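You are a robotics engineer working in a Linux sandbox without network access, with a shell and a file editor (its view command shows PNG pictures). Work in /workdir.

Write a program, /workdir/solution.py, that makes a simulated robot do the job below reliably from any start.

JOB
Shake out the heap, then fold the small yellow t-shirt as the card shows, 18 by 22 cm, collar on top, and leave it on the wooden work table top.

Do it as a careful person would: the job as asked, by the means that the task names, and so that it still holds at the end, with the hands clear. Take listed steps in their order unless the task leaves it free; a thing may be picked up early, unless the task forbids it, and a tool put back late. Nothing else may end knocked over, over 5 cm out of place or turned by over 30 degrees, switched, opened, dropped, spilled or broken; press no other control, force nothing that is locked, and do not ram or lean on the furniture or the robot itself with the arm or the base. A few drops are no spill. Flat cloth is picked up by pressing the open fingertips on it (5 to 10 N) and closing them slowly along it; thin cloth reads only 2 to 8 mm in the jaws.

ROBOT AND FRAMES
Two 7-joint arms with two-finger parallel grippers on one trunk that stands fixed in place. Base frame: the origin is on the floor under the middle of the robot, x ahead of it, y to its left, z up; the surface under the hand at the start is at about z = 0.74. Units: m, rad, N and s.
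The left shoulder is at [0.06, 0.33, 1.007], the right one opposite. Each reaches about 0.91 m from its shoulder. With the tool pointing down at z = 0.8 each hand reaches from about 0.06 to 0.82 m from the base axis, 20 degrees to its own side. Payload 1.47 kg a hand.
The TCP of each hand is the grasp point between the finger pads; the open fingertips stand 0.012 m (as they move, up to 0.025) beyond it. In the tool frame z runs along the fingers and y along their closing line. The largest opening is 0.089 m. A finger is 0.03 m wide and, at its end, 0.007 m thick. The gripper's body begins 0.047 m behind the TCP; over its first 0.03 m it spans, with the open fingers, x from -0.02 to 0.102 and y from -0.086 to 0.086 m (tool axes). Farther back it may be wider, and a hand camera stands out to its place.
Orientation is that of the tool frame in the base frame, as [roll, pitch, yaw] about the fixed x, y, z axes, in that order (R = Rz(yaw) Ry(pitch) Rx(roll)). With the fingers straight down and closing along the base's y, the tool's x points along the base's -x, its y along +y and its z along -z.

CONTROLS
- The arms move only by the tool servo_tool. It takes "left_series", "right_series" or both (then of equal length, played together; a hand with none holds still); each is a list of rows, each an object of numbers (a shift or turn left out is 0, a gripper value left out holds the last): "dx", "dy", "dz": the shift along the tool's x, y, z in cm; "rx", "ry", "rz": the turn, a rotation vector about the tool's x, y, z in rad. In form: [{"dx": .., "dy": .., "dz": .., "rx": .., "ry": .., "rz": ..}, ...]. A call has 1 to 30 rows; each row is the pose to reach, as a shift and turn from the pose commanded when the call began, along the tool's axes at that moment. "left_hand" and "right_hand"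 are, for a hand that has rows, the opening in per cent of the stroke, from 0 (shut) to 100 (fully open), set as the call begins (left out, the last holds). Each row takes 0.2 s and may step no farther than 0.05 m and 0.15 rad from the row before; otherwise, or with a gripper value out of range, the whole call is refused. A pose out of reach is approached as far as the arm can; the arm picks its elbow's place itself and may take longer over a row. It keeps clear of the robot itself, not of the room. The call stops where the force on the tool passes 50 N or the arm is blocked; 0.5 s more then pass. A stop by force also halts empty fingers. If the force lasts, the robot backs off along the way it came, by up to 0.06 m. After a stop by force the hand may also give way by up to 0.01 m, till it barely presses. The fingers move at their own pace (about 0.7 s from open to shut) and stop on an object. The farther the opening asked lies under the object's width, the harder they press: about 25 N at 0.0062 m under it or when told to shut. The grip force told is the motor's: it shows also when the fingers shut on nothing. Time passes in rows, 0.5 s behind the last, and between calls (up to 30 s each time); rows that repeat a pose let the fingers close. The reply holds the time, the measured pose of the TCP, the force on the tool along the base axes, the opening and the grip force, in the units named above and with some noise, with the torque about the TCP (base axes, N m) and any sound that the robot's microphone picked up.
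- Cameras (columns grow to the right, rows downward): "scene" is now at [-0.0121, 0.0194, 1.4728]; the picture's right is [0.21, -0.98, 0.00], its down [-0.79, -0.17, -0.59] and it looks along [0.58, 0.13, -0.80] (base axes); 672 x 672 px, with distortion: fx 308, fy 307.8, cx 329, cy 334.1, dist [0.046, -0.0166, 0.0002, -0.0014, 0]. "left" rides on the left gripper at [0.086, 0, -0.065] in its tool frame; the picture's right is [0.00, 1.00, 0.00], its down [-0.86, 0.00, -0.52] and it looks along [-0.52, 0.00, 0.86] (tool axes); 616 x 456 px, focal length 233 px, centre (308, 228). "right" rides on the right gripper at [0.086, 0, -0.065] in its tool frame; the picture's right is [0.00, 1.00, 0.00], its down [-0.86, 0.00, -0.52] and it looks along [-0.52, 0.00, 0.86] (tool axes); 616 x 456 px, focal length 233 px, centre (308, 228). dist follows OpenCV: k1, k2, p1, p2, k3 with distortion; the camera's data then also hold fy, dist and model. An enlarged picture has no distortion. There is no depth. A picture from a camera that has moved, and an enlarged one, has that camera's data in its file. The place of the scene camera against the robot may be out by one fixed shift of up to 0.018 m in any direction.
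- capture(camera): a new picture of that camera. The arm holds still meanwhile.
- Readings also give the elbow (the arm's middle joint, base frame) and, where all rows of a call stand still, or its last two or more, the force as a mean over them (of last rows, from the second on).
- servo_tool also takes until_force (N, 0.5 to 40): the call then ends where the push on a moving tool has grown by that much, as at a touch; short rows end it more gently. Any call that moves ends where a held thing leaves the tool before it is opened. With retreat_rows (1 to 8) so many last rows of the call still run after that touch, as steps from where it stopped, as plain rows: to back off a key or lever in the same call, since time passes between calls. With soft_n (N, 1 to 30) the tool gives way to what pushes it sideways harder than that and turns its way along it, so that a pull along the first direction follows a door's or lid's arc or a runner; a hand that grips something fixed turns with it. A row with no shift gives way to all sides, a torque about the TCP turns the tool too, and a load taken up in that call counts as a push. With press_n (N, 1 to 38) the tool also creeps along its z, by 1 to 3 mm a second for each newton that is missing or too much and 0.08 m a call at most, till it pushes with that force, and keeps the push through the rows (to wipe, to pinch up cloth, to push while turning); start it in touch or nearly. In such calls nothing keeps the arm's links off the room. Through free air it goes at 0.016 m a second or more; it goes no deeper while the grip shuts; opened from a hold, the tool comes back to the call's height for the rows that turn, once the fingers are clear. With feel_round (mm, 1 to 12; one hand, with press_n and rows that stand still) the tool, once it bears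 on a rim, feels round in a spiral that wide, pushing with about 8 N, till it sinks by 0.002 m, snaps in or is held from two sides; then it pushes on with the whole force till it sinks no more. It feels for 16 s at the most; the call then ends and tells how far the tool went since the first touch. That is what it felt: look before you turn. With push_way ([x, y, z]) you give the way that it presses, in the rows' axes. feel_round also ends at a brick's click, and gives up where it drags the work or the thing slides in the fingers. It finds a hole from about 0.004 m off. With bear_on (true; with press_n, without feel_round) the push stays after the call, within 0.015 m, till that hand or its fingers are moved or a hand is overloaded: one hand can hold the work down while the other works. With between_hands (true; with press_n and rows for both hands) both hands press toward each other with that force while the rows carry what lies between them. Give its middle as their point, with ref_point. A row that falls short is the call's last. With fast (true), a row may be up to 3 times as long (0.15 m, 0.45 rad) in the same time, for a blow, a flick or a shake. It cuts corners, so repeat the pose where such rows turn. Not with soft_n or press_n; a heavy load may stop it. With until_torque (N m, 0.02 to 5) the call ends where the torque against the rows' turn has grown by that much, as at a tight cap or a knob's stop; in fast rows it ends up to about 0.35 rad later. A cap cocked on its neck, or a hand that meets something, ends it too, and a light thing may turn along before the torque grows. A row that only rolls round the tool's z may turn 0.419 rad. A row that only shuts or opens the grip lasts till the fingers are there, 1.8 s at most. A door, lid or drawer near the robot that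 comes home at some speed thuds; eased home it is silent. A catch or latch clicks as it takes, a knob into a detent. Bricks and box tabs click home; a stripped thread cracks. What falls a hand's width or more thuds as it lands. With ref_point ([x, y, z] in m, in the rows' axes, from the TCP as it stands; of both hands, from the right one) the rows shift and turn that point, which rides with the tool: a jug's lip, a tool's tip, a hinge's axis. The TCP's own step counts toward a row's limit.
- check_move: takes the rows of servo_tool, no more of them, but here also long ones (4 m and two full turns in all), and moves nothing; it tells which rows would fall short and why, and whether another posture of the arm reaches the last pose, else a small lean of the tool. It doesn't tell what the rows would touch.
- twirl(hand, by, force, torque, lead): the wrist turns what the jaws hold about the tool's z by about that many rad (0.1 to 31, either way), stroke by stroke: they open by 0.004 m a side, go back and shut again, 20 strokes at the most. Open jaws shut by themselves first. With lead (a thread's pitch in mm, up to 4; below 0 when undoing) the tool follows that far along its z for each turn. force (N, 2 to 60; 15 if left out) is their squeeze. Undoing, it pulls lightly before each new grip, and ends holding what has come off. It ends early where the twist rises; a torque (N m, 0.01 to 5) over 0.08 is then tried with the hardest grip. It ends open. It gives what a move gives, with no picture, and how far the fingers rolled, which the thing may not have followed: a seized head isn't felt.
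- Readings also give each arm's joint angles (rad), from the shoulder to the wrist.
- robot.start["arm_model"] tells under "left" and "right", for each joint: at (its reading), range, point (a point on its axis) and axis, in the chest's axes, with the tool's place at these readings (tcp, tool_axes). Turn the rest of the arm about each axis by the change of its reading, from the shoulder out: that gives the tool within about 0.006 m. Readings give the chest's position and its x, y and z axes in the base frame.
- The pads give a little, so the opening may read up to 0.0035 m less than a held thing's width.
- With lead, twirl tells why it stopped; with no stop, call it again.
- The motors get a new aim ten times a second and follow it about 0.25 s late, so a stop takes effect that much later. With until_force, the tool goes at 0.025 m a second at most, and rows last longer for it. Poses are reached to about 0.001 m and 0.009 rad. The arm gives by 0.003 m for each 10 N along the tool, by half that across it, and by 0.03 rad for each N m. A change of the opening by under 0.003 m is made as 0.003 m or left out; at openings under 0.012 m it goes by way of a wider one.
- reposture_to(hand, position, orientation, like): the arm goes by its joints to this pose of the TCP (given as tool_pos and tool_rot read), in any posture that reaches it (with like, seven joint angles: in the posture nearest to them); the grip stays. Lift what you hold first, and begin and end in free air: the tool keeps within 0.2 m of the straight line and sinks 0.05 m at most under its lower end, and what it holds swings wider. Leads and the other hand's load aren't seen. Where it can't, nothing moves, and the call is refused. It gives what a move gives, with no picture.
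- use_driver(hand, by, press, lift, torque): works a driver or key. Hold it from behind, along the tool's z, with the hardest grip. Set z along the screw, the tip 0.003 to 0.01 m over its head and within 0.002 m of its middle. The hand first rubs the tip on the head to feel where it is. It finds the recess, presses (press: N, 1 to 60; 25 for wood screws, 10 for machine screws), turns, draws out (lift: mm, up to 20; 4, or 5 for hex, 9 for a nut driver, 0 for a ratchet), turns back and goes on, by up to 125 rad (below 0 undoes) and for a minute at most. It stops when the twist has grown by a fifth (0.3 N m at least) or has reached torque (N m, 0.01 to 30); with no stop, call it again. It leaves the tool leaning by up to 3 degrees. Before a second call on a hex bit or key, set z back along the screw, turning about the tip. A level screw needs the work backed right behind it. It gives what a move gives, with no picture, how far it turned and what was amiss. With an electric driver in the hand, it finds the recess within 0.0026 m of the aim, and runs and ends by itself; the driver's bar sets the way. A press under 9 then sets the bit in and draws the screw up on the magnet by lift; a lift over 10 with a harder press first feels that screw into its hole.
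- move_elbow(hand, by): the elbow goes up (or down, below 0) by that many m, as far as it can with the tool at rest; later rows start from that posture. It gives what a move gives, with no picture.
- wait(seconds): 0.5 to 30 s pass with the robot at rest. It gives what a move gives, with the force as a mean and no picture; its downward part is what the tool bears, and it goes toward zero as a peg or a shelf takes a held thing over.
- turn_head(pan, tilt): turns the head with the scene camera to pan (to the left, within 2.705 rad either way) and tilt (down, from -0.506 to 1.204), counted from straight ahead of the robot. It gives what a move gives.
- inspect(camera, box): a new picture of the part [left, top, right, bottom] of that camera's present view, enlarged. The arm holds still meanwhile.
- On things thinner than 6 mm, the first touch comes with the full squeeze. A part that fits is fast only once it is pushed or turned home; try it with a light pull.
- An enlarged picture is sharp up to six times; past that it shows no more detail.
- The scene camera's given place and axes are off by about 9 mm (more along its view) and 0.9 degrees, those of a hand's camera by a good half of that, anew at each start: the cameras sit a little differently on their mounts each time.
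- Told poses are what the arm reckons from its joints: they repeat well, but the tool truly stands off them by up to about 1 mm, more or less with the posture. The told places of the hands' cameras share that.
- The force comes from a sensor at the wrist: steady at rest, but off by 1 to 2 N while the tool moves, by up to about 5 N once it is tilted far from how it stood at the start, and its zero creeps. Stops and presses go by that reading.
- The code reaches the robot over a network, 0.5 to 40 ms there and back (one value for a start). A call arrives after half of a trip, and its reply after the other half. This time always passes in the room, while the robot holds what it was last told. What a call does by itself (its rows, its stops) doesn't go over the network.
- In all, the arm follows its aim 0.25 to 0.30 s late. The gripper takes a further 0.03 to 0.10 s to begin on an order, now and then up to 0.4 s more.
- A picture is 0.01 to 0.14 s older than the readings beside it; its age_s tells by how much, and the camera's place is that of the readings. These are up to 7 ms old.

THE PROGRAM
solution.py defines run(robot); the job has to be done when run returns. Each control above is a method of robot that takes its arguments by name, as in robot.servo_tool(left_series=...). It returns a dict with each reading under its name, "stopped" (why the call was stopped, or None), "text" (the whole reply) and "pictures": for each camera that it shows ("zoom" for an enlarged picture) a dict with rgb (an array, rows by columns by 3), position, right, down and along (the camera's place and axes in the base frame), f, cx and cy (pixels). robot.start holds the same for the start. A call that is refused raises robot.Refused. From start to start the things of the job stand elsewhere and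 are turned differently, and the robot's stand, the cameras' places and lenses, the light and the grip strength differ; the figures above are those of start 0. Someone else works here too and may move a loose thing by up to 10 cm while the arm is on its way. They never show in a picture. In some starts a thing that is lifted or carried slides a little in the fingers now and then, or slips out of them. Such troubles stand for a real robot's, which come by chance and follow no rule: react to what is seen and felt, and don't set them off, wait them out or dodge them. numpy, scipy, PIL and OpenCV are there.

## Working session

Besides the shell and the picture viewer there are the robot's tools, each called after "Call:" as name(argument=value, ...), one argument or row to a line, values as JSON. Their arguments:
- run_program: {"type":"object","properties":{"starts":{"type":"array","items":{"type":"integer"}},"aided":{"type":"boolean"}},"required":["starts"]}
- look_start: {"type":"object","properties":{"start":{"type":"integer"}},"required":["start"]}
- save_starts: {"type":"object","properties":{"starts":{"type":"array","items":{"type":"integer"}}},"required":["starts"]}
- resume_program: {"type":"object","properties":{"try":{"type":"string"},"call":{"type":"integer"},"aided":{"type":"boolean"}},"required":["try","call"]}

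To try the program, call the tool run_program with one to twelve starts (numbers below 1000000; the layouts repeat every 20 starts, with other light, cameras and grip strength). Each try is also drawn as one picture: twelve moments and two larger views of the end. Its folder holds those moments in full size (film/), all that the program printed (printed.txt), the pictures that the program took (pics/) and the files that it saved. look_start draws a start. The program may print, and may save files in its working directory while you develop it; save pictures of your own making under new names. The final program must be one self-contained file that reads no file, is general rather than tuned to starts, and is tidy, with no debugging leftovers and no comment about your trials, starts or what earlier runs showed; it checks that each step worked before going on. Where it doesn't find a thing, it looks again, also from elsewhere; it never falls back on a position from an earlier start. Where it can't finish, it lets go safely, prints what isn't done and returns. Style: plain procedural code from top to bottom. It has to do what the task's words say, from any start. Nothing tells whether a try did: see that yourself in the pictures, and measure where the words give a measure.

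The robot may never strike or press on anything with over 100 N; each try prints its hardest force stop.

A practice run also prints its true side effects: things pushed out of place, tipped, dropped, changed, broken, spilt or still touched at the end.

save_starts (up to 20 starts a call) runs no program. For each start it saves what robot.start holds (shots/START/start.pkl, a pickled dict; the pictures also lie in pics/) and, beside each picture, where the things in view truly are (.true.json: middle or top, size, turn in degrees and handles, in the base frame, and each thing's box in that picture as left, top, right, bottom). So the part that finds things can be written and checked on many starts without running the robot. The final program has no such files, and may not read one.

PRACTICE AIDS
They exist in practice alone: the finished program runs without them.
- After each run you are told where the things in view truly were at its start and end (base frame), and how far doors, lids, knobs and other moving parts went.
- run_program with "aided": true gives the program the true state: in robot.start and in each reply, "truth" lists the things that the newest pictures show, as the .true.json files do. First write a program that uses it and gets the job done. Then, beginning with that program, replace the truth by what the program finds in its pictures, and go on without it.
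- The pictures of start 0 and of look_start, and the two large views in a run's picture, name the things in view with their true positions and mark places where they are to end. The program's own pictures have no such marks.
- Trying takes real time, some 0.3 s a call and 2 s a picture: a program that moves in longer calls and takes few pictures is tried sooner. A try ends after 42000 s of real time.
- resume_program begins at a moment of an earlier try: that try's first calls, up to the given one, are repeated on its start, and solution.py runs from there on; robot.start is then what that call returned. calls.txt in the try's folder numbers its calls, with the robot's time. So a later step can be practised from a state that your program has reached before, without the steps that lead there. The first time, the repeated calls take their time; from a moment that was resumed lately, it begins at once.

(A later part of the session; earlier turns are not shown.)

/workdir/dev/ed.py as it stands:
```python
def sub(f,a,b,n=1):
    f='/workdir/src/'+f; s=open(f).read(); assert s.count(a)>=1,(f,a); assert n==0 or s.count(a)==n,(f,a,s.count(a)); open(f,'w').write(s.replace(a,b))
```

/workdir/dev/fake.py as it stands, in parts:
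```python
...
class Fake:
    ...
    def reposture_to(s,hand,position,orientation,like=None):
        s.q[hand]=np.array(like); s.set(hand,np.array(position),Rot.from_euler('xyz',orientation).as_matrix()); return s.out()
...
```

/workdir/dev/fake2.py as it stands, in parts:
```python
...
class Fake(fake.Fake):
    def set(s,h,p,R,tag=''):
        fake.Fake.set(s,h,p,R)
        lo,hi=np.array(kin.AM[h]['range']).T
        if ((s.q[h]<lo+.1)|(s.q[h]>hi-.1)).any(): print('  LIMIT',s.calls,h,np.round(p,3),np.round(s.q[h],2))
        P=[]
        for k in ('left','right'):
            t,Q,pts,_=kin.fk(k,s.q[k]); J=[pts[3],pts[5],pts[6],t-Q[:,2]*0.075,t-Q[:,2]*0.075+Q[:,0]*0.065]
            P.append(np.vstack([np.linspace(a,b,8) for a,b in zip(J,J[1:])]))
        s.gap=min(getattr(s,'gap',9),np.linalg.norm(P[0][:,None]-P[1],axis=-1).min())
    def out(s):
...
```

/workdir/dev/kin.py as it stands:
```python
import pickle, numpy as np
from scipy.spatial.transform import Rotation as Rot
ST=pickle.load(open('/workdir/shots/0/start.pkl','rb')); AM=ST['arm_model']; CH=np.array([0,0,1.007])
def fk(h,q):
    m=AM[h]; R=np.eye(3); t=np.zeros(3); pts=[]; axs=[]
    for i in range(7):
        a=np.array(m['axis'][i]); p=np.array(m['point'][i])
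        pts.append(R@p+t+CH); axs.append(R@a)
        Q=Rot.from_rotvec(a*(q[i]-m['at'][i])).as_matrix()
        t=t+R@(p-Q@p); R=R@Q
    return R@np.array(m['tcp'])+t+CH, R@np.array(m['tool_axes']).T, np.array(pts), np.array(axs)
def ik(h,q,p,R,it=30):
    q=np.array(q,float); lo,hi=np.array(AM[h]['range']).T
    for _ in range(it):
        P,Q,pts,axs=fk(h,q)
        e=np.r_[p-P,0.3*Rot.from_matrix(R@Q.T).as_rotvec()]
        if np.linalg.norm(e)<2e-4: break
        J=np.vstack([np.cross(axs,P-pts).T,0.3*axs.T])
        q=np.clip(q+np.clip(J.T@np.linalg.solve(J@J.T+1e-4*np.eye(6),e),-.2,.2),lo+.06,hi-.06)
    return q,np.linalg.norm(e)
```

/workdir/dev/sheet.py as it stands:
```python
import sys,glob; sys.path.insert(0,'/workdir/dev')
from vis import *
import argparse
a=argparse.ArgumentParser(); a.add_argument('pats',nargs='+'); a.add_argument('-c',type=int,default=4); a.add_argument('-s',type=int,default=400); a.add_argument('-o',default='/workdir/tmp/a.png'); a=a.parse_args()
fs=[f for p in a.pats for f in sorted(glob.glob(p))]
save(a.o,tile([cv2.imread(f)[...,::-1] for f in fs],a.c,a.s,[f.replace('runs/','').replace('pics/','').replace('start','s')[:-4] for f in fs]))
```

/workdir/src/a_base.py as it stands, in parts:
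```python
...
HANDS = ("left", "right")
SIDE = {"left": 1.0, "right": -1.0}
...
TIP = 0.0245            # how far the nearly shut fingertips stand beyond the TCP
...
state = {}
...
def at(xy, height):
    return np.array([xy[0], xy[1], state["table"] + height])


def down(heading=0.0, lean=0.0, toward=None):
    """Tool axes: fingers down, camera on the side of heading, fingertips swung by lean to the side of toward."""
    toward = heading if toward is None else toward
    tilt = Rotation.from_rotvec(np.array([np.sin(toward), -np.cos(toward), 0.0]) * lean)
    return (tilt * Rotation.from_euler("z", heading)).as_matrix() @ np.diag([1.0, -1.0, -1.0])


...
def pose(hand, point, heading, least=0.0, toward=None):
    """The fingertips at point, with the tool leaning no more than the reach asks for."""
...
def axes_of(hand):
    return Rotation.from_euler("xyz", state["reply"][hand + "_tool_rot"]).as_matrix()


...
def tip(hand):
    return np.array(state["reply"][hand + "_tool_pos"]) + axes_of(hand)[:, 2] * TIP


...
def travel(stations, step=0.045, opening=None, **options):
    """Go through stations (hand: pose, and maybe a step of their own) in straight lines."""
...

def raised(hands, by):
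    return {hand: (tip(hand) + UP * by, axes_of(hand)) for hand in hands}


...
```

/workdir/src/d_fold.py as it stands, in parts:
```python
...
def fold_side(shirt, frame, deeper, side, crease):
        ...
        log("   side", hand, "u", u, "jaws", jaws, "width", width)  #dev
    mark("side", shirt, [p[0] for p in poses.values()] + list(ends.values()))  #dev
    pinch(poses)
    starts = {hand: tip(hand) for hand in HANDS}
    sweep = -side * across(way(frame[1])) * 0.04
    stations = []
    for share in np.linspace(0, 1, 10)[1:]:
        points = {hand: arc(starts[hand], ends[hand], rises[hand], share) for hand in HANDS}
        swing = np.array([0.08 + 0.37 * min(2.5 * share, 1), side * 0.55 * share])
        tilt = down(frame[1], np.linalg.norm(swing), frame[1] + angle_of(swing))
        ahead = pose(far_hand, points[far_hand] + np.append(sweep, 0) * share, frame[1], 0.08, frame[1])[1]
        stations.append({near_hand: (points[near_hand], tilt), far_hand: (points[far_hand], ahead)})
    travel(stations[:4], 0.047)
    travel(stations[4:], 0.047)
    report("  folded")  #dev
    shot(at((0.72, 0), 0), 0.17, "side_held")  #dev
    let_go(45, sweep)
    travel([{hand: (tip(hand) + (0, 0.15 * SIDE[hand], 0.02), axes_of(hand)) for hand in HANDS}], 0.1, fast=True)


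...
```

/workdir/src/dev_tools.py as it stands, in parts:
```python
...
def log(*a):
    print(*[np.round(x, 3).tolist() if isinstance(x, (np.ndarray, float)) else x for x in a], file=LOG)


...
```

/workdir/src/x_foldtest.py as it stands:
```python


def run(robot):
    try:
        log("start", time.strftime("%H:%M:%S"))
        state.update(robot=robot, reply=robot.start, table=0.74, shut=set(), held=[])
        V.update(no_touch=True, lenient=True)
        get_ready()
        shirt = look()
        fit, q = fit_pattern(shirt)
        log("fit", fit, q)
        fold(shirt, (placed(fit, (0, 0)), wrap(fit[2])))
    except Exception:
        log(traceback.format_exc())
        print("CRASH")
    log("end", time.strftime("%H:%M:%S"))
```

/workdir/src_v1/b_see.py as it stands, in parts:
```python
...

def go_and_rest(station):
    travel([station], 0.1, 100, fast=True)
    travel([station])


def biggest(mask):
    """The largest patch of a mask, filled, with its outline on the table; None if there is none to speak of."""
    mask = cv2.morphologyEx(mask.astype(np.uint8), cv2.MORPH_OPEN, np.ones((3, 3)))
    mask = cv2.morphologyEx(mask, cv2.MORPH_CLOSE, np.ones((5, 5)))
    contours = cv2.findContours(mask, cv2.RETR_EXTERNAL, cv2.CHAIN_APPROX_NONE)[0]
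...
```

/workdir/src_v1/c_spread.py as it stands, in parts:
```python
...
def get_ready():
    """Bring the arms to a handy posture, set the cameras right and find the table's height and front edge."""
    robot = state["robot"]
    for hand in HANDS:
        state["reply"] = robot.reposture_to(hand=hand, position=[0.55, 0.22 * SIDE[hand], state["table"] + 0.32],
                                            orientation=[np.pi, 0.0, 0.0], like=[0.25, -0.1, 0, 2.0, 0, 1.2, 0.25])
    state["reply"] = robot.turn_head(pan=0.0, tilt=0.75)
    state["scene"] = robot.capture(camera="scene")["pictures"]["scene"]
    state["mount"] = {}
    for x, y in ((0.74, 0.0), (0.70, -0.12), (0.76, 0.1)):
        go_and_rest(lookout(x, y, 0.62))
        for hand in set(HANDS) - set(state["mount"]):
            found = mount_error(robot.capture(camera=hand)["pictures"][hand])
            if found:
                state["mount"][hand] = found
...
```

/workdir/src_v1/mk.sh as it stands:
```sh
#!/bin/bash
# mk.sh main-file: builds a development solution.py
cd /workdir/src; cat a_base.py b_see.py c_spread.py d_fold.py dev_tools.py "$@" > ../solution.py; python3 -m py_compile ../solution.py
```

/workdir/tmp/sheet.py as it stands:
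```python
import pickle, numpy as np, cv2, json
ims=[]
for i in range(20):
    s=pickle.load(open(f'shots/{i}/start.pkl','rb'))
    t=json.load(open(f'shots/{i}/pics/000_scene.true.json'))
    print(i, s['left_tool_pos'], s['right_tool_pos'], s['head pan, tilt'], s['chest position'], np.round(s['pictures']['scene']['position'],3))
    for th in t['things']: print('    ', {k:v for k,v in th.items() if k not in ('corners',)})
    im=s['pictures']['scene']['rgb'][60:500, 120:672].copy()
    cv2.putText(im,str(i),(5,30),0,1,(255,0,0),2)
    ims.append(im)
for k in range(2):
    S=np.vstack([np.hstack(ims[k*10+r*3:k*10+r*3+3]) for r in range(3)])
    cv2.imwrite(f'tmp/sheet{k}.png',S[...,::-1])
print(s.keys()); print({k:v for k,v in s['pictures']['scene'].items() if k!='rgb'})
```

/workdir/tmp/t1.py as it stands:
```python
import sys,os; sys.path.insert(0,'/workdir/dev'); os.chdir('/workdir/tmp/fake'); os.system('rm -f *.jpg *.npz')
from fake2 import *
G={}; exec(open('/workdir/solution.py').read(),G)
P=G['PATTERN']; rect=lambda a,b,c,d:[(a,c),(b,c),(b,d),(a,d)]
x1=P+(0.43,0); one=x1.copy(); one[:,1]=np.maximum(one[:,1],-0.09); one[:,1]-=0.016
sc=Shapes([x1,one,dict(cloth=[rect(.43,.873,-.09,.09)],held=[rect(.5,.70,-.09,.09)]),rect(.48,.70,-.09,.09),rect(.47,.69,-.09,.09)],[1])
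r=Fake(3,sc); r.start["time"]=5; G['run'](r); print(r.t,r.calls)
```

```bash
cd /workdir; grep -h "MISS" runs/008*/log.txt | head; python3 - <<'E'
import re,glob,ast,numpy as np
Q=[]
for f in glob.glob('/workdir/runs/00[78]*/log.txt'):
    for l in open(f):
        if l.strip().startswith('Q'):
            a=re.findall(r'\[.*?\]',l); Q+= [ast.literal_eval(x) for x in a]
Q=np.array(Q); print(Q.min(0),Q.max(0))
import sys; sys.path.insert(0,'/workdir/dev')
from ed import sub
sub('d_fold.py','''    travel([{hand: (tip(hand) + (0, 0.15 * SIDE[hand], 0.02), axes_of(hand)) for hand in HANDS}], 0.1, fast=True)
''','''    travel([{hand: pose(hand, tip(hand) + (0, 0.18 * SIDE[hand], 0.02), 0.0) for hand in HANDS}], 0.1, fast=True)
''')
sub('d_fold.py','swing = np.array([0.08 + 0.37 * min(2.5 * share, 1), side * 0.55 * share])','swing = np.array([0.08 + 0.32 * min(2.5 * share, 1), side * 0.5 * share])')
sub('../dev/fake2.py',"        P=[]\n","        if s.q[h][5]<0.3: print('  WRIST',s.calls,h,np.round(p,3),np.round(s.q[h],2))\n        P=[]\n")
E
src/mk.sh x_foldtest.py; python3 tmp/t1.py | head -30; grep GAP tmp/fake/log.txt | cut -c1-150 | head -14; grep -A1 "folded t" runs/007_start3/log.txt
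```

```text
      servo 14 rows 2.2 s 9 real stopped in row 9 (right hand): the force on the tool changed by as much as was asked; the commanded pose now lies on the row's line, as far along as the tool got MISS 0.036 
      servo 15 rows 2.4 s 8 real stopped in row 9 (right hand): the force on the tool changed by as much as was asked; the commanded pose now lies on the row's line, as far along as the tool got MISS 0.036 
      servo 15 rows 2.4 s 8 real stopped in row 9 (right hand): the force on the tool changed by as much as was asked; the commanded pose now lies on the row's line, as far along as the tool got MISS 0.035 
      servo 14 rows 2.2 s 8 real stopped in row 9 (right hand): the force on the tool changed by as much as was asked; the commanded pose now lies on the row's line, as far along as the tool got MISS 0.036 
      servo 15 rows 4.9 s 156 real  MISS 0.008 
[-0.496 -0.412 -0.536  0.845 -0.812 -0.211 -1.478] [1.175 1.215 0.948 2.508 0.319 1.745 2.1  ]
  WRIST 13 left [ 0.44  -0.118  0.796] [ 0.9   0.47 -0.04  2.09 -0.61  0.24  1.43]
  WRIST 13 left [ 0.439 -0.109  0.799] [ 0.93  0.44 -0.1   2.14 -0.67  0.17  1.49]
  WRIST 14 left [ 0.439 -0.099  0.801] [ 0.92  0.42 -0.12  2.18 -0.69  0.11  1.49]
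  WRIST 14 left [ 0.439 -0.089  0.803] [ 0.91  0.4  -0.14  2.23 -0.71  0.05  1.5 ]
  WRIST 14 left [ 0.439 -0.071  0.802] [ 0.91  0.38 -0.2   2.3  -0.75 -0.07  1.51]
  WRIST 14 left [ 0.439 -0.055  0.798] [ 0.94  0.39 -0.29  2.35 -0.79 -0.21  1.52]
  WRIST 14 left [ 0.439 -0.045  0.791] [ 0.99  0.43 -0.39  2.39 -0.78 -0.35  1.51]
  WRIST 14 left [ 0.439 -0.041  0.782] [ 1.01  0.49 -0.43  2.41 -0.75 -0.49  1.48]
  gap 14 0.14 [ 0.44 -0.04  0.78] [0.75 0.03 0.78]
  WRIST 15 left [ 0.439 -0.04   0.783] [ 1.    0.49 -0.43  2.41 -0.75 -0.48  1.48]
  WRIST 15 left [ 0.439 -0.04   0.783] [ 1.    0.48 -0.43  2.41 -0.75 -0.48  1.48]
  WRIST 15 left [ 0.438 -0.036  0.784] [ 1.    0.47 -0.43  2.42 -0.76 -0.49  1.48]
  WRIST 15 left [ 0.438 -0.019  0.786] [ 0.98  0.45 -0.45  2.46 -0.78 -0.51  1.46]
  WRIST 15 left [ 0.437 -0.002  0.792] [ 0.96  0.41 -0.47  2.5  -0.82 -0.52  1.45]
  WRIST 15 left [0.43  0.011 0.827] [ 0.89  0.26 -0.44  2.54 -0.98 -0.42  1.54]
  WRIST 15 left [0.422 0.02  0.863] [ 0.73  0.12 -0.33  2.49 -1.41 -0.32  1.92]
  gap 15 0.115 [0.42 0.02 0.86] [0.73 0.07 0.87]
  WRIST 16 left [0.425 0.077 0.872] [ 1.19  0.25 -0.87  2.16 -2.36 -0.58  2.9 ]
  LIMIT 16 left [0.428 0.133 0.88 ] [ 1.23  0.4  -1.03  2.01 -2.5  -0.84  2.99]
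  WRIST 16 left [0.428 0.133 0.88 ] [ 1.23  0.4  -1.03  2.01 -2.5  -0.84  2.99]
  LIMIT 16 left [0.431 0.189 0.888] [ 1.14  0.54 -1.07  1.87 -2.59 -1.06  2.99]
  WRIST 16 left [0.431 0.189 0.888] [ 1.14  0.54 -1.07  1.87 -2.59 -1.06  2.99]
  gap 16 0.15 [0.43 0.19 0.89] [ 0.74 -0.11  0.89]
  LIMIT 17 left [0.477 0.179 0.947] [ 1.13  0.61 -1.17  1.65 -2.55 -1.2   2.99]
  WRIST 17 left [0.477 0.179 0.947] [ 1.13  0.61 -1.17  1.65 -2.55 -1.2   2.99]
  LIMIT 17 left [0.522 0.169 1.006] [ 1.04  0.71 -1.24  1.36 -2.45 -1.36  2.99]
  WRIST 17 left [0.522 0.169 1.006] [ 1.04  0.71 -1.24  1.36 -2.45 -1.36  2.99]
  UNREACHED 17 left [0.567 0.16  1.065] 0.012 [ 0.82  0.91 -1.42  0.9  -2.16 -1.6   2.99]
  LIMIT 17 left [0.567 0.16  1.065] [ 0.82  0.91 -1.42  0.9  -2.16 -1.6   2.99]
  WRIST 17 left [0.567 0.16  1.065] [ 0.82  0.91 -1.42  0.9  -2.16 -1.6   2.99]
      servo 5 rows 1.5 s 0 real   GAP 0.127
      servo 4 rows 1.3 s 0 real   GAP 0.131
      servo 4 rows 1.3 s 0 real   GAP 0.139
      servo 3 rows 1.1 s 0 real   GAP 0.140
      servo 6 rows 1.7 s 0 real   GAP 0.135
      servo 7 rows 1.9 s 0 real   GAP 0.135
      servo 5 rows 1.5 s 0 real   GAP 0.133
      servo 4 rows 1.3 s 0 real   GAP 0.136
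      servo 4 rows 1.3 s 0 real   GAP 0.143
      servo 3 rows 1.1 s 0 real   GAP 0.144
      servo 7 rows 1.9 s 0 real   GAP 0.124
      servo 7 rows 1.9 s 0 real   GAP 0.124
  folded t 127.2 | l [0.452, -0.067, 0.757] F [0.5, 0.6, -0.2] w 0.0025 | r [0.749, 0.022, 0.753] F [0.1, 0.1, 0.1] w 0.0025
        Q [0.534, 0.449, 0.208, 2.377, -0.129, -0.211, 0.864] [0.616, 1.114, -0.194, 0.99, -0.002, 0.752, 0.531]Exception ignored on flushing sys.stdout:
BrokenPipeError: [Errno 32] Broken pipe
```

```bash
cd /workdir; grep -n "def ik" -A22 dev/kin.py; grep -n "def set" -A10 dev/fake.py
```

```text
12:def ik(h,q,p,R,it=30):
13-    q=np.array(q,float); lo,hi=np.array(AM[h]['range']).T
14-    for _ in range(it):
15-        P,Q,pts,axs=fk(h,q)
16-        e=np.r_[p-P,0.3*Rot.from_matrix(R@Q.T).as_rotvec()]
17-        if np.linalg.norm(e)<2e-4: break
18-        J=np.vstack([np.cross(axs,P-pts).T,0.3*axs.T])
19-        q=np.clip(q+np.clip(J.T@np.linalg.solve(J@J.T+1e-4*np.eye(6),e),-.2,.2),lo+.06,hi-.06)
20-    return q,np.linalg.norm(e)
13:    def set(s,h,p,R,tag=''):
14-        s.q[h],e=kin.ik(h,s.q[h],p,R)
15-        if e>0.003: print('  UNREACHED',s.calls,h,np.round(p,3),round(e,3),np.round(s.q[h],2))
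16-        s.r[h+'_tool_pos']=list(map(float,p)); s.r[h+'_tool_rot']=list(Rot.from_matrix(R).as_euler('xyz')); s.r[h+'_joint angles']=list(s.q[h])
17-    def out(s):
18-        s.calls+=1; s.r['time']=round(s.t,1); s.r['stopped']=None
19-        if s.scene: s.r['truth']=s.scene.truth()
20-        return dict(s.r)
21-    def servo_tool(s,**a):
22-        n=0; k=3 if a.get('fast') else 1
23-        for h in ('left','right'):
```

```bash
cd /workdir; python3 - <<'E'
import sys; sys.path.insert(0,'/workdir/dev')
from ed import sub
sub('../dev/kin.py',"        q=np.clip(q+np.clip(J.T@np.linalg.solve(J@J.T+1e-4*np.eye(6),e),-.2,.2),lo+.06,hi-.06)","        Ji=J.T@np.linalg.inv(J@J.T+1e-4*np.eye(6)); bias=np.zeros(7); bias[4]=-0.3*q[4]; bias[2]=-0.05*q[2]\n        q=np.clip(q+np.clip(Ji@e+(np.eye(7)-Ji@J)@bias*(_<6),-.2,.2),lo+.06,hi-.06)")
sub('../dev/fake2.py',"if s.q[h][5]<0.3:","if abs(s.q[h][4])>1.2:")
sub('d_fold.py','0.32 * min(2.5 * share, 1), side * 0.5 * share','0.32 * min(2.5 * share, 1), side * 0.47 * share')
sub('b_see.py','''def go_and_rest(station):
    travel([station], 0.1, 100, fast=True)
    travel([station])
''','''def go_and_rest(station):
    travel([station], 0.1, 100, fast=True)
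    for hand, (point, axes) in station.items():
        joints = state["reply"][hand + "_joint angles"]
        if max(abs(joints[2]), abs(joints[4])) > 1.3 or np.linalg.norm(tip(hand) - point) > 0.02:
            log("REPOSTURE", hand, joints)  #dev
            take_posture(hand, point, axes)
    travel([station])
''')
sub('a_base.py','''def raised(hands, by):''','''def take_posture(hand, point, axes):
    """Go to a pose by the joints, with the elbow up and the forearm untwisted."""
    state["reply"] = state["robot"].reposture_to(
        hand=hand, position=(point - axes[:, 2] * TIP).tolist(),
        orientation=Rotation.from_matrix(axes).as_euler("xyz").tolist(), like=[0.25, -0.1, 0, 2.0, 0, 1.2, 0.25])


def raised(hands, by):''')
sub('c_spread.py','''        state["reply"] = robot.reposture_to(hand=hand, position=[0.55, 0.22 * SIDE[hand], state["table"] + 0.32],
                                            orientation=[np.pi, 0.0, 0.0], like=[0.25, -0.1, 0, 2.0, 0, 1.2, 0.25])
''','''        take_posture(hand, at((0.55, 0.22 * SIDE[hand]), 0.3), down())
''')
E
src/mk.sh x_foldtest.py; python3 tmp/t1.py 2>&1| head -20; tail -2 tmp/fake/log.txt
```

```text
  gap 14 0.134 [ 0.44 -0.04  0.78] [0.75 0.03 0.78]
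  gap 15 0.105 [0.42 0.02 0.86] [0.73 0.07 0.87]
  gap 16 0.142 [0.43 0.19 0.89] [ 0.74 -0.11  0.89]
  gap 21 0.139 [0.76 0.22 0.77] [0.45 0.14 0.77]
  gap 25 0.094 [ 0.75 -0.05  0.79] [0.44 0.02 0.78]
  gap 26 0.121 [ 0.72 -0.09  0.87] [ 0.42 -0.04  0.86]
  gap 41 0.148 [0.48 0.07 0.79] [ 0.48 -0.07  0.79]
  gap 42 0.146 [0.49 0.07 0.76] [ 0.49 -0.07  0.76]
  gap 43 0.147 [0.49 0.07 0.76] [ 0.49 -0.07  0.76]
  gap 44 0.148 [0.37 0.07 1.01] [ 0.37 -0.07  1.01]
  gap 45 0.148 [0.67 0.07 0.79] [ 0.67 -0.07  0.79]
  gap 46 0.148 [0.7  0.07 0.88] [ 0.7  -0.07  0.88]
60.8 49
   widths [0.177, 0.176] length 0.22 print 0
end 11:26:35
```

```bash
cd /workdir; python3 - <<'E'
import sys; sys.path.insert(0,'/workdir/dev')
from ed import sub
sub('../dev/fake2.py',"        s.gap=min(","        D=np.linalg.norm(P[0][:,None]-P[1],axis=-1); i,j=np.unravel_index(D.argmin(),D.shape)\n        if D.min()<0.112: print('   near',s.calls,i,j,np.round(P[0][i],2),np.round(P[1][j],2),round(D.min(),3),np.round(s.q['left'],2),np.round(s.q['right'],2))\n        s.gap=min(")
E
python3 tmp/t1.py 2>&1| grep near | head -8; python3 - <<'E'
import sys; sys.path.insert(0,'/workdir/dev')
import kin,numpy as np
for k,q in (('left',[0.534, 0.449, 0.208, 2.377, -0.129, -0.211, 0.864]),('right',[0.616, 1.114, -0.194, 0.99, -0.002, 0.752, 0.531])):
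    t,Q,pts,_=kin.fk(k,q); print(np.round([pts[3],pts[5],pts[6],t],2).tolist())
E
```

```text
   near 15 31 6 [0.45 0.06 0.95] [ 0.53 -0.01  0.99] 0.105 [-0.66  0.13  1.2   2.65 -0.58 -0.16  1.11] [ 0.77  1.14 -0.35  1.02 -0.06  0.56  0.73]
   near 25 4 15 [0.44 0.06 1.01] [0.38 0.06 0.94] 0.097 [ 0.8   1.1  -0.4   1.17 -0.11  0.39  0.79] [ 1.27  0.43 -0.42  2.23 -0.16  0.1   1.08]
   near 25 4 15 [0.44 0.06 1.01] [0.38 0.05 0.94] 0.097 [ 0.8   1.1  -0.4   1.17 -0.11  0.39  0.79] [ 1.25  0.41 -0.41  2.28 -0.12  0.05  1.03]
   near 25 6 31 [0.52 0.02 0.97] [0.47 0.05 0.9 ] 0.096 [ 0.8   1.1  -0.4   1.17 -0.11  0.39  0.79] [ 1.22  0.38 -0.39  2.32 -0.08  0.    0.97]
   near 25 6 31 [0.52 0.02 0.97] [0.47 0.04 0.9 ] 0.094 [ 0.8   1.1  -0.4   1.17 -0.11  0.39  0.79] [ 1.15  0.36 -0.34  2.37 -0.05 -0.05  0.92]
   near 25 6 31 [0.52 0.02 0.97] [0.47 0.02 0.89] 0.094 [ 0.8   1.1  -0.4   1.17 -0.11  0.39  0.79] [ 1.07  0.34 -0.27  2.41 -0.04 -0.09  0.88]
   near 25 6 31 [0.52 0.02 0.97] [0.47 0.   0.89] 0.101 [ 0.8   1.1  -0.4   1.17 -0.11  0.39  0.79] [ 0.85  0.33 -0.09  2.47 -0.05 -0.19  0.83]
[[0.2, 0.23, 1.25], [0.32, 0.09, 0.95], [0.4, 0.0, 0.91], [0.44, -0.06, 0.78]]
[[0.3, -0.17, 1.09], [0.6, -0.02, 0.99], [0.69, 0.02, 0.92], [0.74, 0.02, 0.78]]
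```

```bash
cd /workdir; python3 - <<'E'
import sys; sys.path.insert(0,'/workdir/dev')
from ed import sub
sub('d_fold.py','swing = np.array([0.08 + 0.32 * min(2.5 * share, 1), side * 0.47 * share])','swing = np.array([0.08, 0.0]) + np.array([0.32, 0.5 * side]) * min(2 * share, 1)')
sub('../dev/kin.py',"bias[4]=-0.3*q[4]; bias[2]=-0.05*q[2]","bias[4]=-0.2*q[4]; bias[2]=-0.25*q[2]")
E
src/mk.sh x_foldtest.py; python3 tmp/t1.py 2>&1| head -12;  grep GAP tmp/fake/log.txt | cut -c1-150 | head -12
```

```text
  gap 14 0.14 [ 0.44 -0.04  0.78] [0.75 0.03 0.78]
  gap 15 0.115 [0.42 0.02 0.86] [0.73 0.07 0.87]
  gap 16 0.15 [0.43 0.19 0.89] [ 0.74 -0.11  0.89]
  gap 20 0.14 [0.76 0.22 0.77] [0.45 0.14 0.77]
   near 24 6 31 [0.52 0.03 0.98] [0.47 0.05 0.89] 0.107 [ 0.75  1.09 -0.32  1.17 -0.26  0.4   0.88] [ 0.72  0.41  0.1   2.35 -0.03 -0.19  0.83]
   near 24 6 31 [0.52 0.03 0.98] [0.47 0.04 0.89] 0.105 [ 0.75  1.09 -0.32  1.17 -0.26  0.4   0.88] [ 0.66  0.4   0.14  2.39 -0.05 -0.26  0.83]
   near 24 6 31 [0.52 0.03 0.98] [0.47 0.02 0.89] 0.105 [ 0.75  1.09 -0.32  1.17 -0.26  0.4   0.88] [ 0.6   0.4   0.16  2.44 -0.09 -0.32  0.84]
   near 24 6 31 [0.52 0.03 0.98] [0.47 0.01 0.89] 0.106 [ 0.75  1.09 -0.32  1.17 -0.26  0.4   0.88] [ 0.57  0.39  0.18  2.46 -0.12 -0.33  0.85]
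   near 24 6 31 [0.52 0.03 0.98] [0.47 0.   0.89] 0.107 [ 0.75  1.09 -0.32  1.17 -0.26  0.4   0.88] [ 0.54  0.38  0.19  2.48 -0.16 -0.34  0.86]
  gap 24 0.105 [ 0.75 -0.05  0.79] [0.44 0.02 0.78]
  WRIST 25 right [ 0.422 -0.043  0.863] [-0.14  0.09  0.49  2.56 -1.36 -0.28  1.77]
  gap 25 0.129 [ 0.72 -0.09  0.87] [ 0.42 -0.04  0.86]
      servo 5 rows 1.5 s 0 real   GAP 0.127
      servo 4 rows 1.3 s 0 real   GAP 0.131
      servo 4 rows 1.3 s 0 real   GAP 0.139
      servo 3 rows 1.1 s 0 real   GAP 0.140
      servo 6 rows 1.7 s 0 real   GAP 0.135
      servo 7 rows 1.9 s 0 real   GAP 0.135
      servo 5 rows 1.5 s 0 real   GAP 0.133
      servo 4 rows 1.3 s 0 real   GAP 0.136
      servo 4 rows 1.3 s 0 real   GAP 0.143
      servo 3 rows 1.1 s 0 real   GAP 0.143
      servo 7 rows 1.9 s 0 real   GAP 0.125
      servo 7 rows 1.9 s 0 real   GAP 0.125
```

Call:
resume_program(
  try="007_start3",
  call=81,
  aided=true,
)

```text
start 3: the program ran to its end; ended at 199 s after 64 calls; force stops 0; side effects: fair tee is still touched; picture: runs/009_start3/film.png
truly, at the start (base frame, m): wooden work table top top [0.805, -0.105, 0.74], turned -90.0 degrees; small yellow t-shirt middle [0.579, 0.152, 0.774], its own corners (two of the hem, then the upper outer ends) [[0.648, 0.152, 0.742], [0.591, 0.152, 0.741], [0.55, 0.246, 0.741], [0.638, 0.07, 0.745]], the middle of its top edge [0.488, 0.157, 0.741], 21% lying open
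truly, at the end (base frame, m): wooden work table top top [0.805, -0.105, 0.74], turned -90.0 degrees; small yellow t-shirt middle [0.59, 0.001, 0.767], its own corners (two of the hem, then the upper outer ends) [[0.554, -0.024, 0.874], [0.578, 0.036, 0.871], [0.655, -0.046, 0.767], [0.656, 0.038, 0.753]], the middle of its top edge [0.747, 0.011, 0.742], 32% lying open
CRASH
```

```bash
cd /workdir; cat > dev/lg.sh <<'E'
#!/bin/bash
grep -v "        Q\|servo\|^look\|mount" runs/$1/log.txt | sed -E 's/ F \[[^]]*\]//g; s/\{\}//' | cut -c1-${2:-200}
E
chmod +x dev/lg.sh; dev/lg.sh 009_start3 | tail -n +5; grep -E "servo.*(stop|MISS)" runs/009_start3/log.txt | cut -c1-200; python3 dev/sheet.py "runs/009_start3/d*.jpg" -c 4 -s 480
```

```text
fit [0.658, 0.0, 0.032, -0.017, 0.409] 0.977
## flat frame [0.428, -0.008] 0.032
   L [0.165, 0.166, 0.165, 0.165, 0.164, 0.163, 0.165, 0.164, 0.165, 0.165, 0.164, 0.165, 0.205, 0.218, 0.233, 0.245, 0.254, 0.244, 0.213, 0.182, 0.136, 0.081]
   R [-0.162, -0.164, -0.165, -0.166, -0.164, -0.165, -0.166, -0.164, -0.165, -0.164, -0.164, -0.163, -0.204, -0.216, -0.227, -0.242, -0.248, -0.229, -0.205, -0.176, -0.123, -0.077]
   near [-0.001, -0.002, 0.0, 0.001, -0.001, 0.0, 0.001, -0.001, 0.0]
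   far [0.427, 0.436, 0.442, 0.433, 0.43, 0.43, 0.435, 0.44, 0.428]
   side left u 0.015 jaws 0.158 width 0.09
   side right u 0.329 jaws 0.242 width 0.09
  pressed t 135.1 | l [0.452, -0.168, 0.743] w 0.0359 | r [0.767, -0.239, 0.744] w 0.0355
     T H [[0.439, -0.171, 0.742], [0.428, 0.154, 0.745]] S [[0.764, 0.247, 0.748], [0.772, -0.232, 0.744]] N [0.855, 0.008, 0.742] open 1.0 top 0.762 
  closed t 136.7 | l [0.453, -0.167, 0.744] w 0.0025 | r [0.768, -0.238, 0.744] w 0.0025
     T H [[0.447, -0.168, 0.742], [0.422, 0.139, 0.744]] S [[0.757, 0.239, 0.748], [0.774, -0.236, 0.742]] N [0.852, 0.0, 0.742] open 0.99 top 0.762 
  folded t 141.1 | l [0.448, -0.057, 0.761] w 0.0025 | r [0.758, 0.036, 0.762] w 0.0025
     T H [[0.443, -0.058, 0.759], [0.422, 0.139, 0.744]] S [[0.757, 0.239, 0.748], [0.764, 0.037, 0.763]] N [0.853, 0.001, 0.742] open 0.75 top 0.779 
  released t 144.4 | l [0.429, 0.004, 0.842] w 0.0405 | r [0.733, 0.077, 0.845] w 0.0405
     T H [[0.44, -0.047, 0.75], [0.422, 0.139, 0.744]] S [[0.757, 0.239, 0.748], [0.759, 0.033, 0.758]] N [0.853, 0.001, 0.742] open 0.76 top 0.771 
REPOSTURE left [-0.792, 0.452, 1.475, 1.531, -0.656, 1.309, 0.702]
     T H [[0.44, -0.047, 0.75], [0.422, 0.139, 0.744]] S [[0.757, 0.239, 0.748], [0.759, 0.033, 0.758]] N [0.853, 0.001, 0.742] open 0.76 top 0.771 
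## one frame [0.425, -0.021] 0.048
   L [0.164, 0.165, 0.166, 0.165, 0.164, 0.163, 0.164, 0.165, 0.164, 0.165, 0.164, 0.165, 0.206, 0.221, 0.234, 0.245, 0.256, 0.248, 0.215, 0.186, 0.137, 0.082]
   R [-0.093, -0.094, -0.093, -0.093, -0.092, -0.091, -0.09, -0.091, -0.09, -0.091, -0.09, -0.089, -0.088, -0.087, -0.088, -0.087, -0.088, -0.087, -0.086, -0.087, -0.086, -0.075]
   near [-0.005, -0.005, -0.004, 0.001, 0.0, 0.001, 0.0, -0.001, 0.0]
   far [0.425, 0.438, 0.439, 0.432, 0.429, 0.43, 0.435, 0.438, 0.429]
   crease [-0.094, -0.086] 0.001
   side right u 0.018 jaws 0.16 width 0.086
   side left u 0.334 jaws 0.25 width 0.093
  pressed t 159.0 | l [0.749, 0.246, 0.743] w 0.0355 | r [0.438, 0.141, 0.744] w 0.0359
     T H [[0.44, -0.047, 0.75], [0.422, 0.14, 0.741]] S [[0.76, 0.24, 0.743], [0.759, 0.033, 0.758]] N [0.853, 0.001, 0.742] open 0.76 top 0.771 
MISSED
  missed t 160.6 | l [0.75, 0.245, 0.743] w 0.0021 | r [0.438, 0.141, 0.744] w 0.0
     T H [[0.437, -0.033, 0.75], [0.424, 0.15, 0.741]] S [[0.763, 0.247, 0.743], [0.757, 0.043, 0.757]] N [0.852, 0.011, 0.742] open 0.76 top 0.77 
  released t 162.7 | l [0.745, 0.246, 0.828] w 0.0488 | r [0.434, 0.14, 0.831] w 0.0485
     T H [[0.437, -0.034, 0.75], [0.423, 0.144, 0.742]] S [[0.763, 0.237, 0.742], [0.757, 0.043, 0.757]] N [0.852, 0.011, 0.742] open 0.75 top 0.77 
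     T H [[0.437, -0.034, 0.75], [0.423, 0.144, 0.742]] S [[0.763, 0.237, 0.742], [0.757, 0.043, 0.757]] N [0.852, 0.011, 0.742] open 0.75 top 0.77 
   side right u 0.015 jaws 0.158 width 0.086
   side left u 0.33 jaws 0.241 width 0.093
  pressed t 171.2 | l [0.748, 0.233, 0.743] w 0.0352 | r [0.437, 0.138, 0.744] w 0.0359
     T H [[0.437, -0.034, 0.75], [0.424, 0.145, 0.742]] S [[0.761, 0.244, 0.741], [0.757, 0.043, 0.757]] N [0.852, 0.01, 0.742] open 0.76 top 0.77 
  closed t 172.7 | l [0.748, 0.232, 0.743] w 0.0025 | r [0.439, 0.137, 0.744] w 0.0036
     T H [[0.437, -0.026, 0.75], [0.426, 0.138, 0.742]] S [[0.76, 0.233, 0.742], [0.757, 0.053, 0.756]] N [0.852, 0.02, 0.742] open 0.74 top 0.77 
  folded t 176.2 | l [0.759, -0.03, 0.768] w 0.0025 | r [0.44, 0.022, 0.761] w 0.0036
     T H [[0.436, -0.03, 0.75], [0.428, 0.024, 0.757]] S [[0.771, -0.029, 0.772], [0.761, 0.043, 0.755]] N [0.852, 0.02, 0.742] open 0.49 top 0.781 
  released t 178.9 | l [0.738, -0.071, 0.851] w 0.0405 | r [0.426, -0.04, 0.842] w 0.0405
     T H [[0.436, -0.03, 0.75], [0.428, 0.014, 0.76]] S [[0.761, -0.037, 0.767], [0.761, 0.046, 0.753]] N [0.852, 0.02, 0.742] open 0.49 top 0.769 
REPOSTURE right [-0.81, 0.489, 1.527, 1.532, -0.707, 1.332, 0.731]
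     T H [[0.436, -0.03, 0.75], [0.428, 0.014, 0.76]] S [[0.761, -0.037, 0.767], [0.761, 0.046, 0.753]] N [0.852, 0.02, 0.742] open 0.49 top 0.769 
## two frame [0.42, -0.009] 0.067
   L [0.089, 0.09, 0.089, 0.09, 0.09, 0.091, 0.09, 0.088, 0.089, 0.09, 0.088, 0.089, 0.088, 0.088, 0.089, 0.087, 0.088, 0.087, 0.087, 0.088, 0.087, 0.081]
   R [-0.089, -0.09, -0.09, -0.089, -0.09, -0.09, -0.089, -0.09, -0.088, -0.089, -0.088, -0.088, -0.089, -0.089, -0.088, -0.087, -0.089, -0.088, -0.087, -0.087, -0.086, -0.079]
   near [-0.003, -0.001, -0.0, 0.001, 0.003, -0.002, -0.001, 0.001, -0.0]
   far [0.428, 0.44, 0.441, 0.432, 0.432, 0.433, 0.438, 0.443, 0.431]
   widths [0.181, 0.174]
  pressed t 193.5 | l [0.42, 0.064, 0.743] w 0.0359 | r [0.429, -0.082, 0.743] w 0.0359
     T H [[0.436, -0.03, 0.75], [0.428, 0.014, 0.76]] S [[0.761, -0.037, 0.767], [0.761, 0.046, 0.753]] N [0.852, 0.02, 0.742] open 0.5 top 0.769 
  closed t 195.2 | l [0.421, 0.064, 0.745] w 0.0029 | r [0.431, -0.08, 0.744] w 0.0029
     T H [[0.424, -0.032, 0.754], [0.414, 0.012, 0.758]] S [[0.748, -0.038, 0.767], [0.748, 0.047, 0.753]] N [0.839, 0.02, 0.742] open 0.49 top 0.769 
   collar seen 0.347 hem -0.001
Traceback (most recent call last):
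  File "solution.py", line 1014, in run
    fold(shirt, (placed(fit, (0, 0)), wrap(fit[2])))
    ~~~~^^^^^^^^^^^^^^^^^^^^^^^^^^^^^^^^^^^^^^^^^^^^
  File "solution.py", line 922, in fold
    do_fold(fold_hem, shirt, frame)
    ~~~~~~~^^^^^^^^^^^^^^^^^^^^^^^^
  File "solution.py", line 888, in do_fold
    return step(shirt, frame, deeper, *more)
  File "solution.py", line 857, in fold_hem
    raise Trouble("the collar is not where it should be")
<run_path>.Trouble: the collar is not where it should be

end 11:49:19
      servo 5 rows 2.3 s 79 real  MISS 0.007 
```

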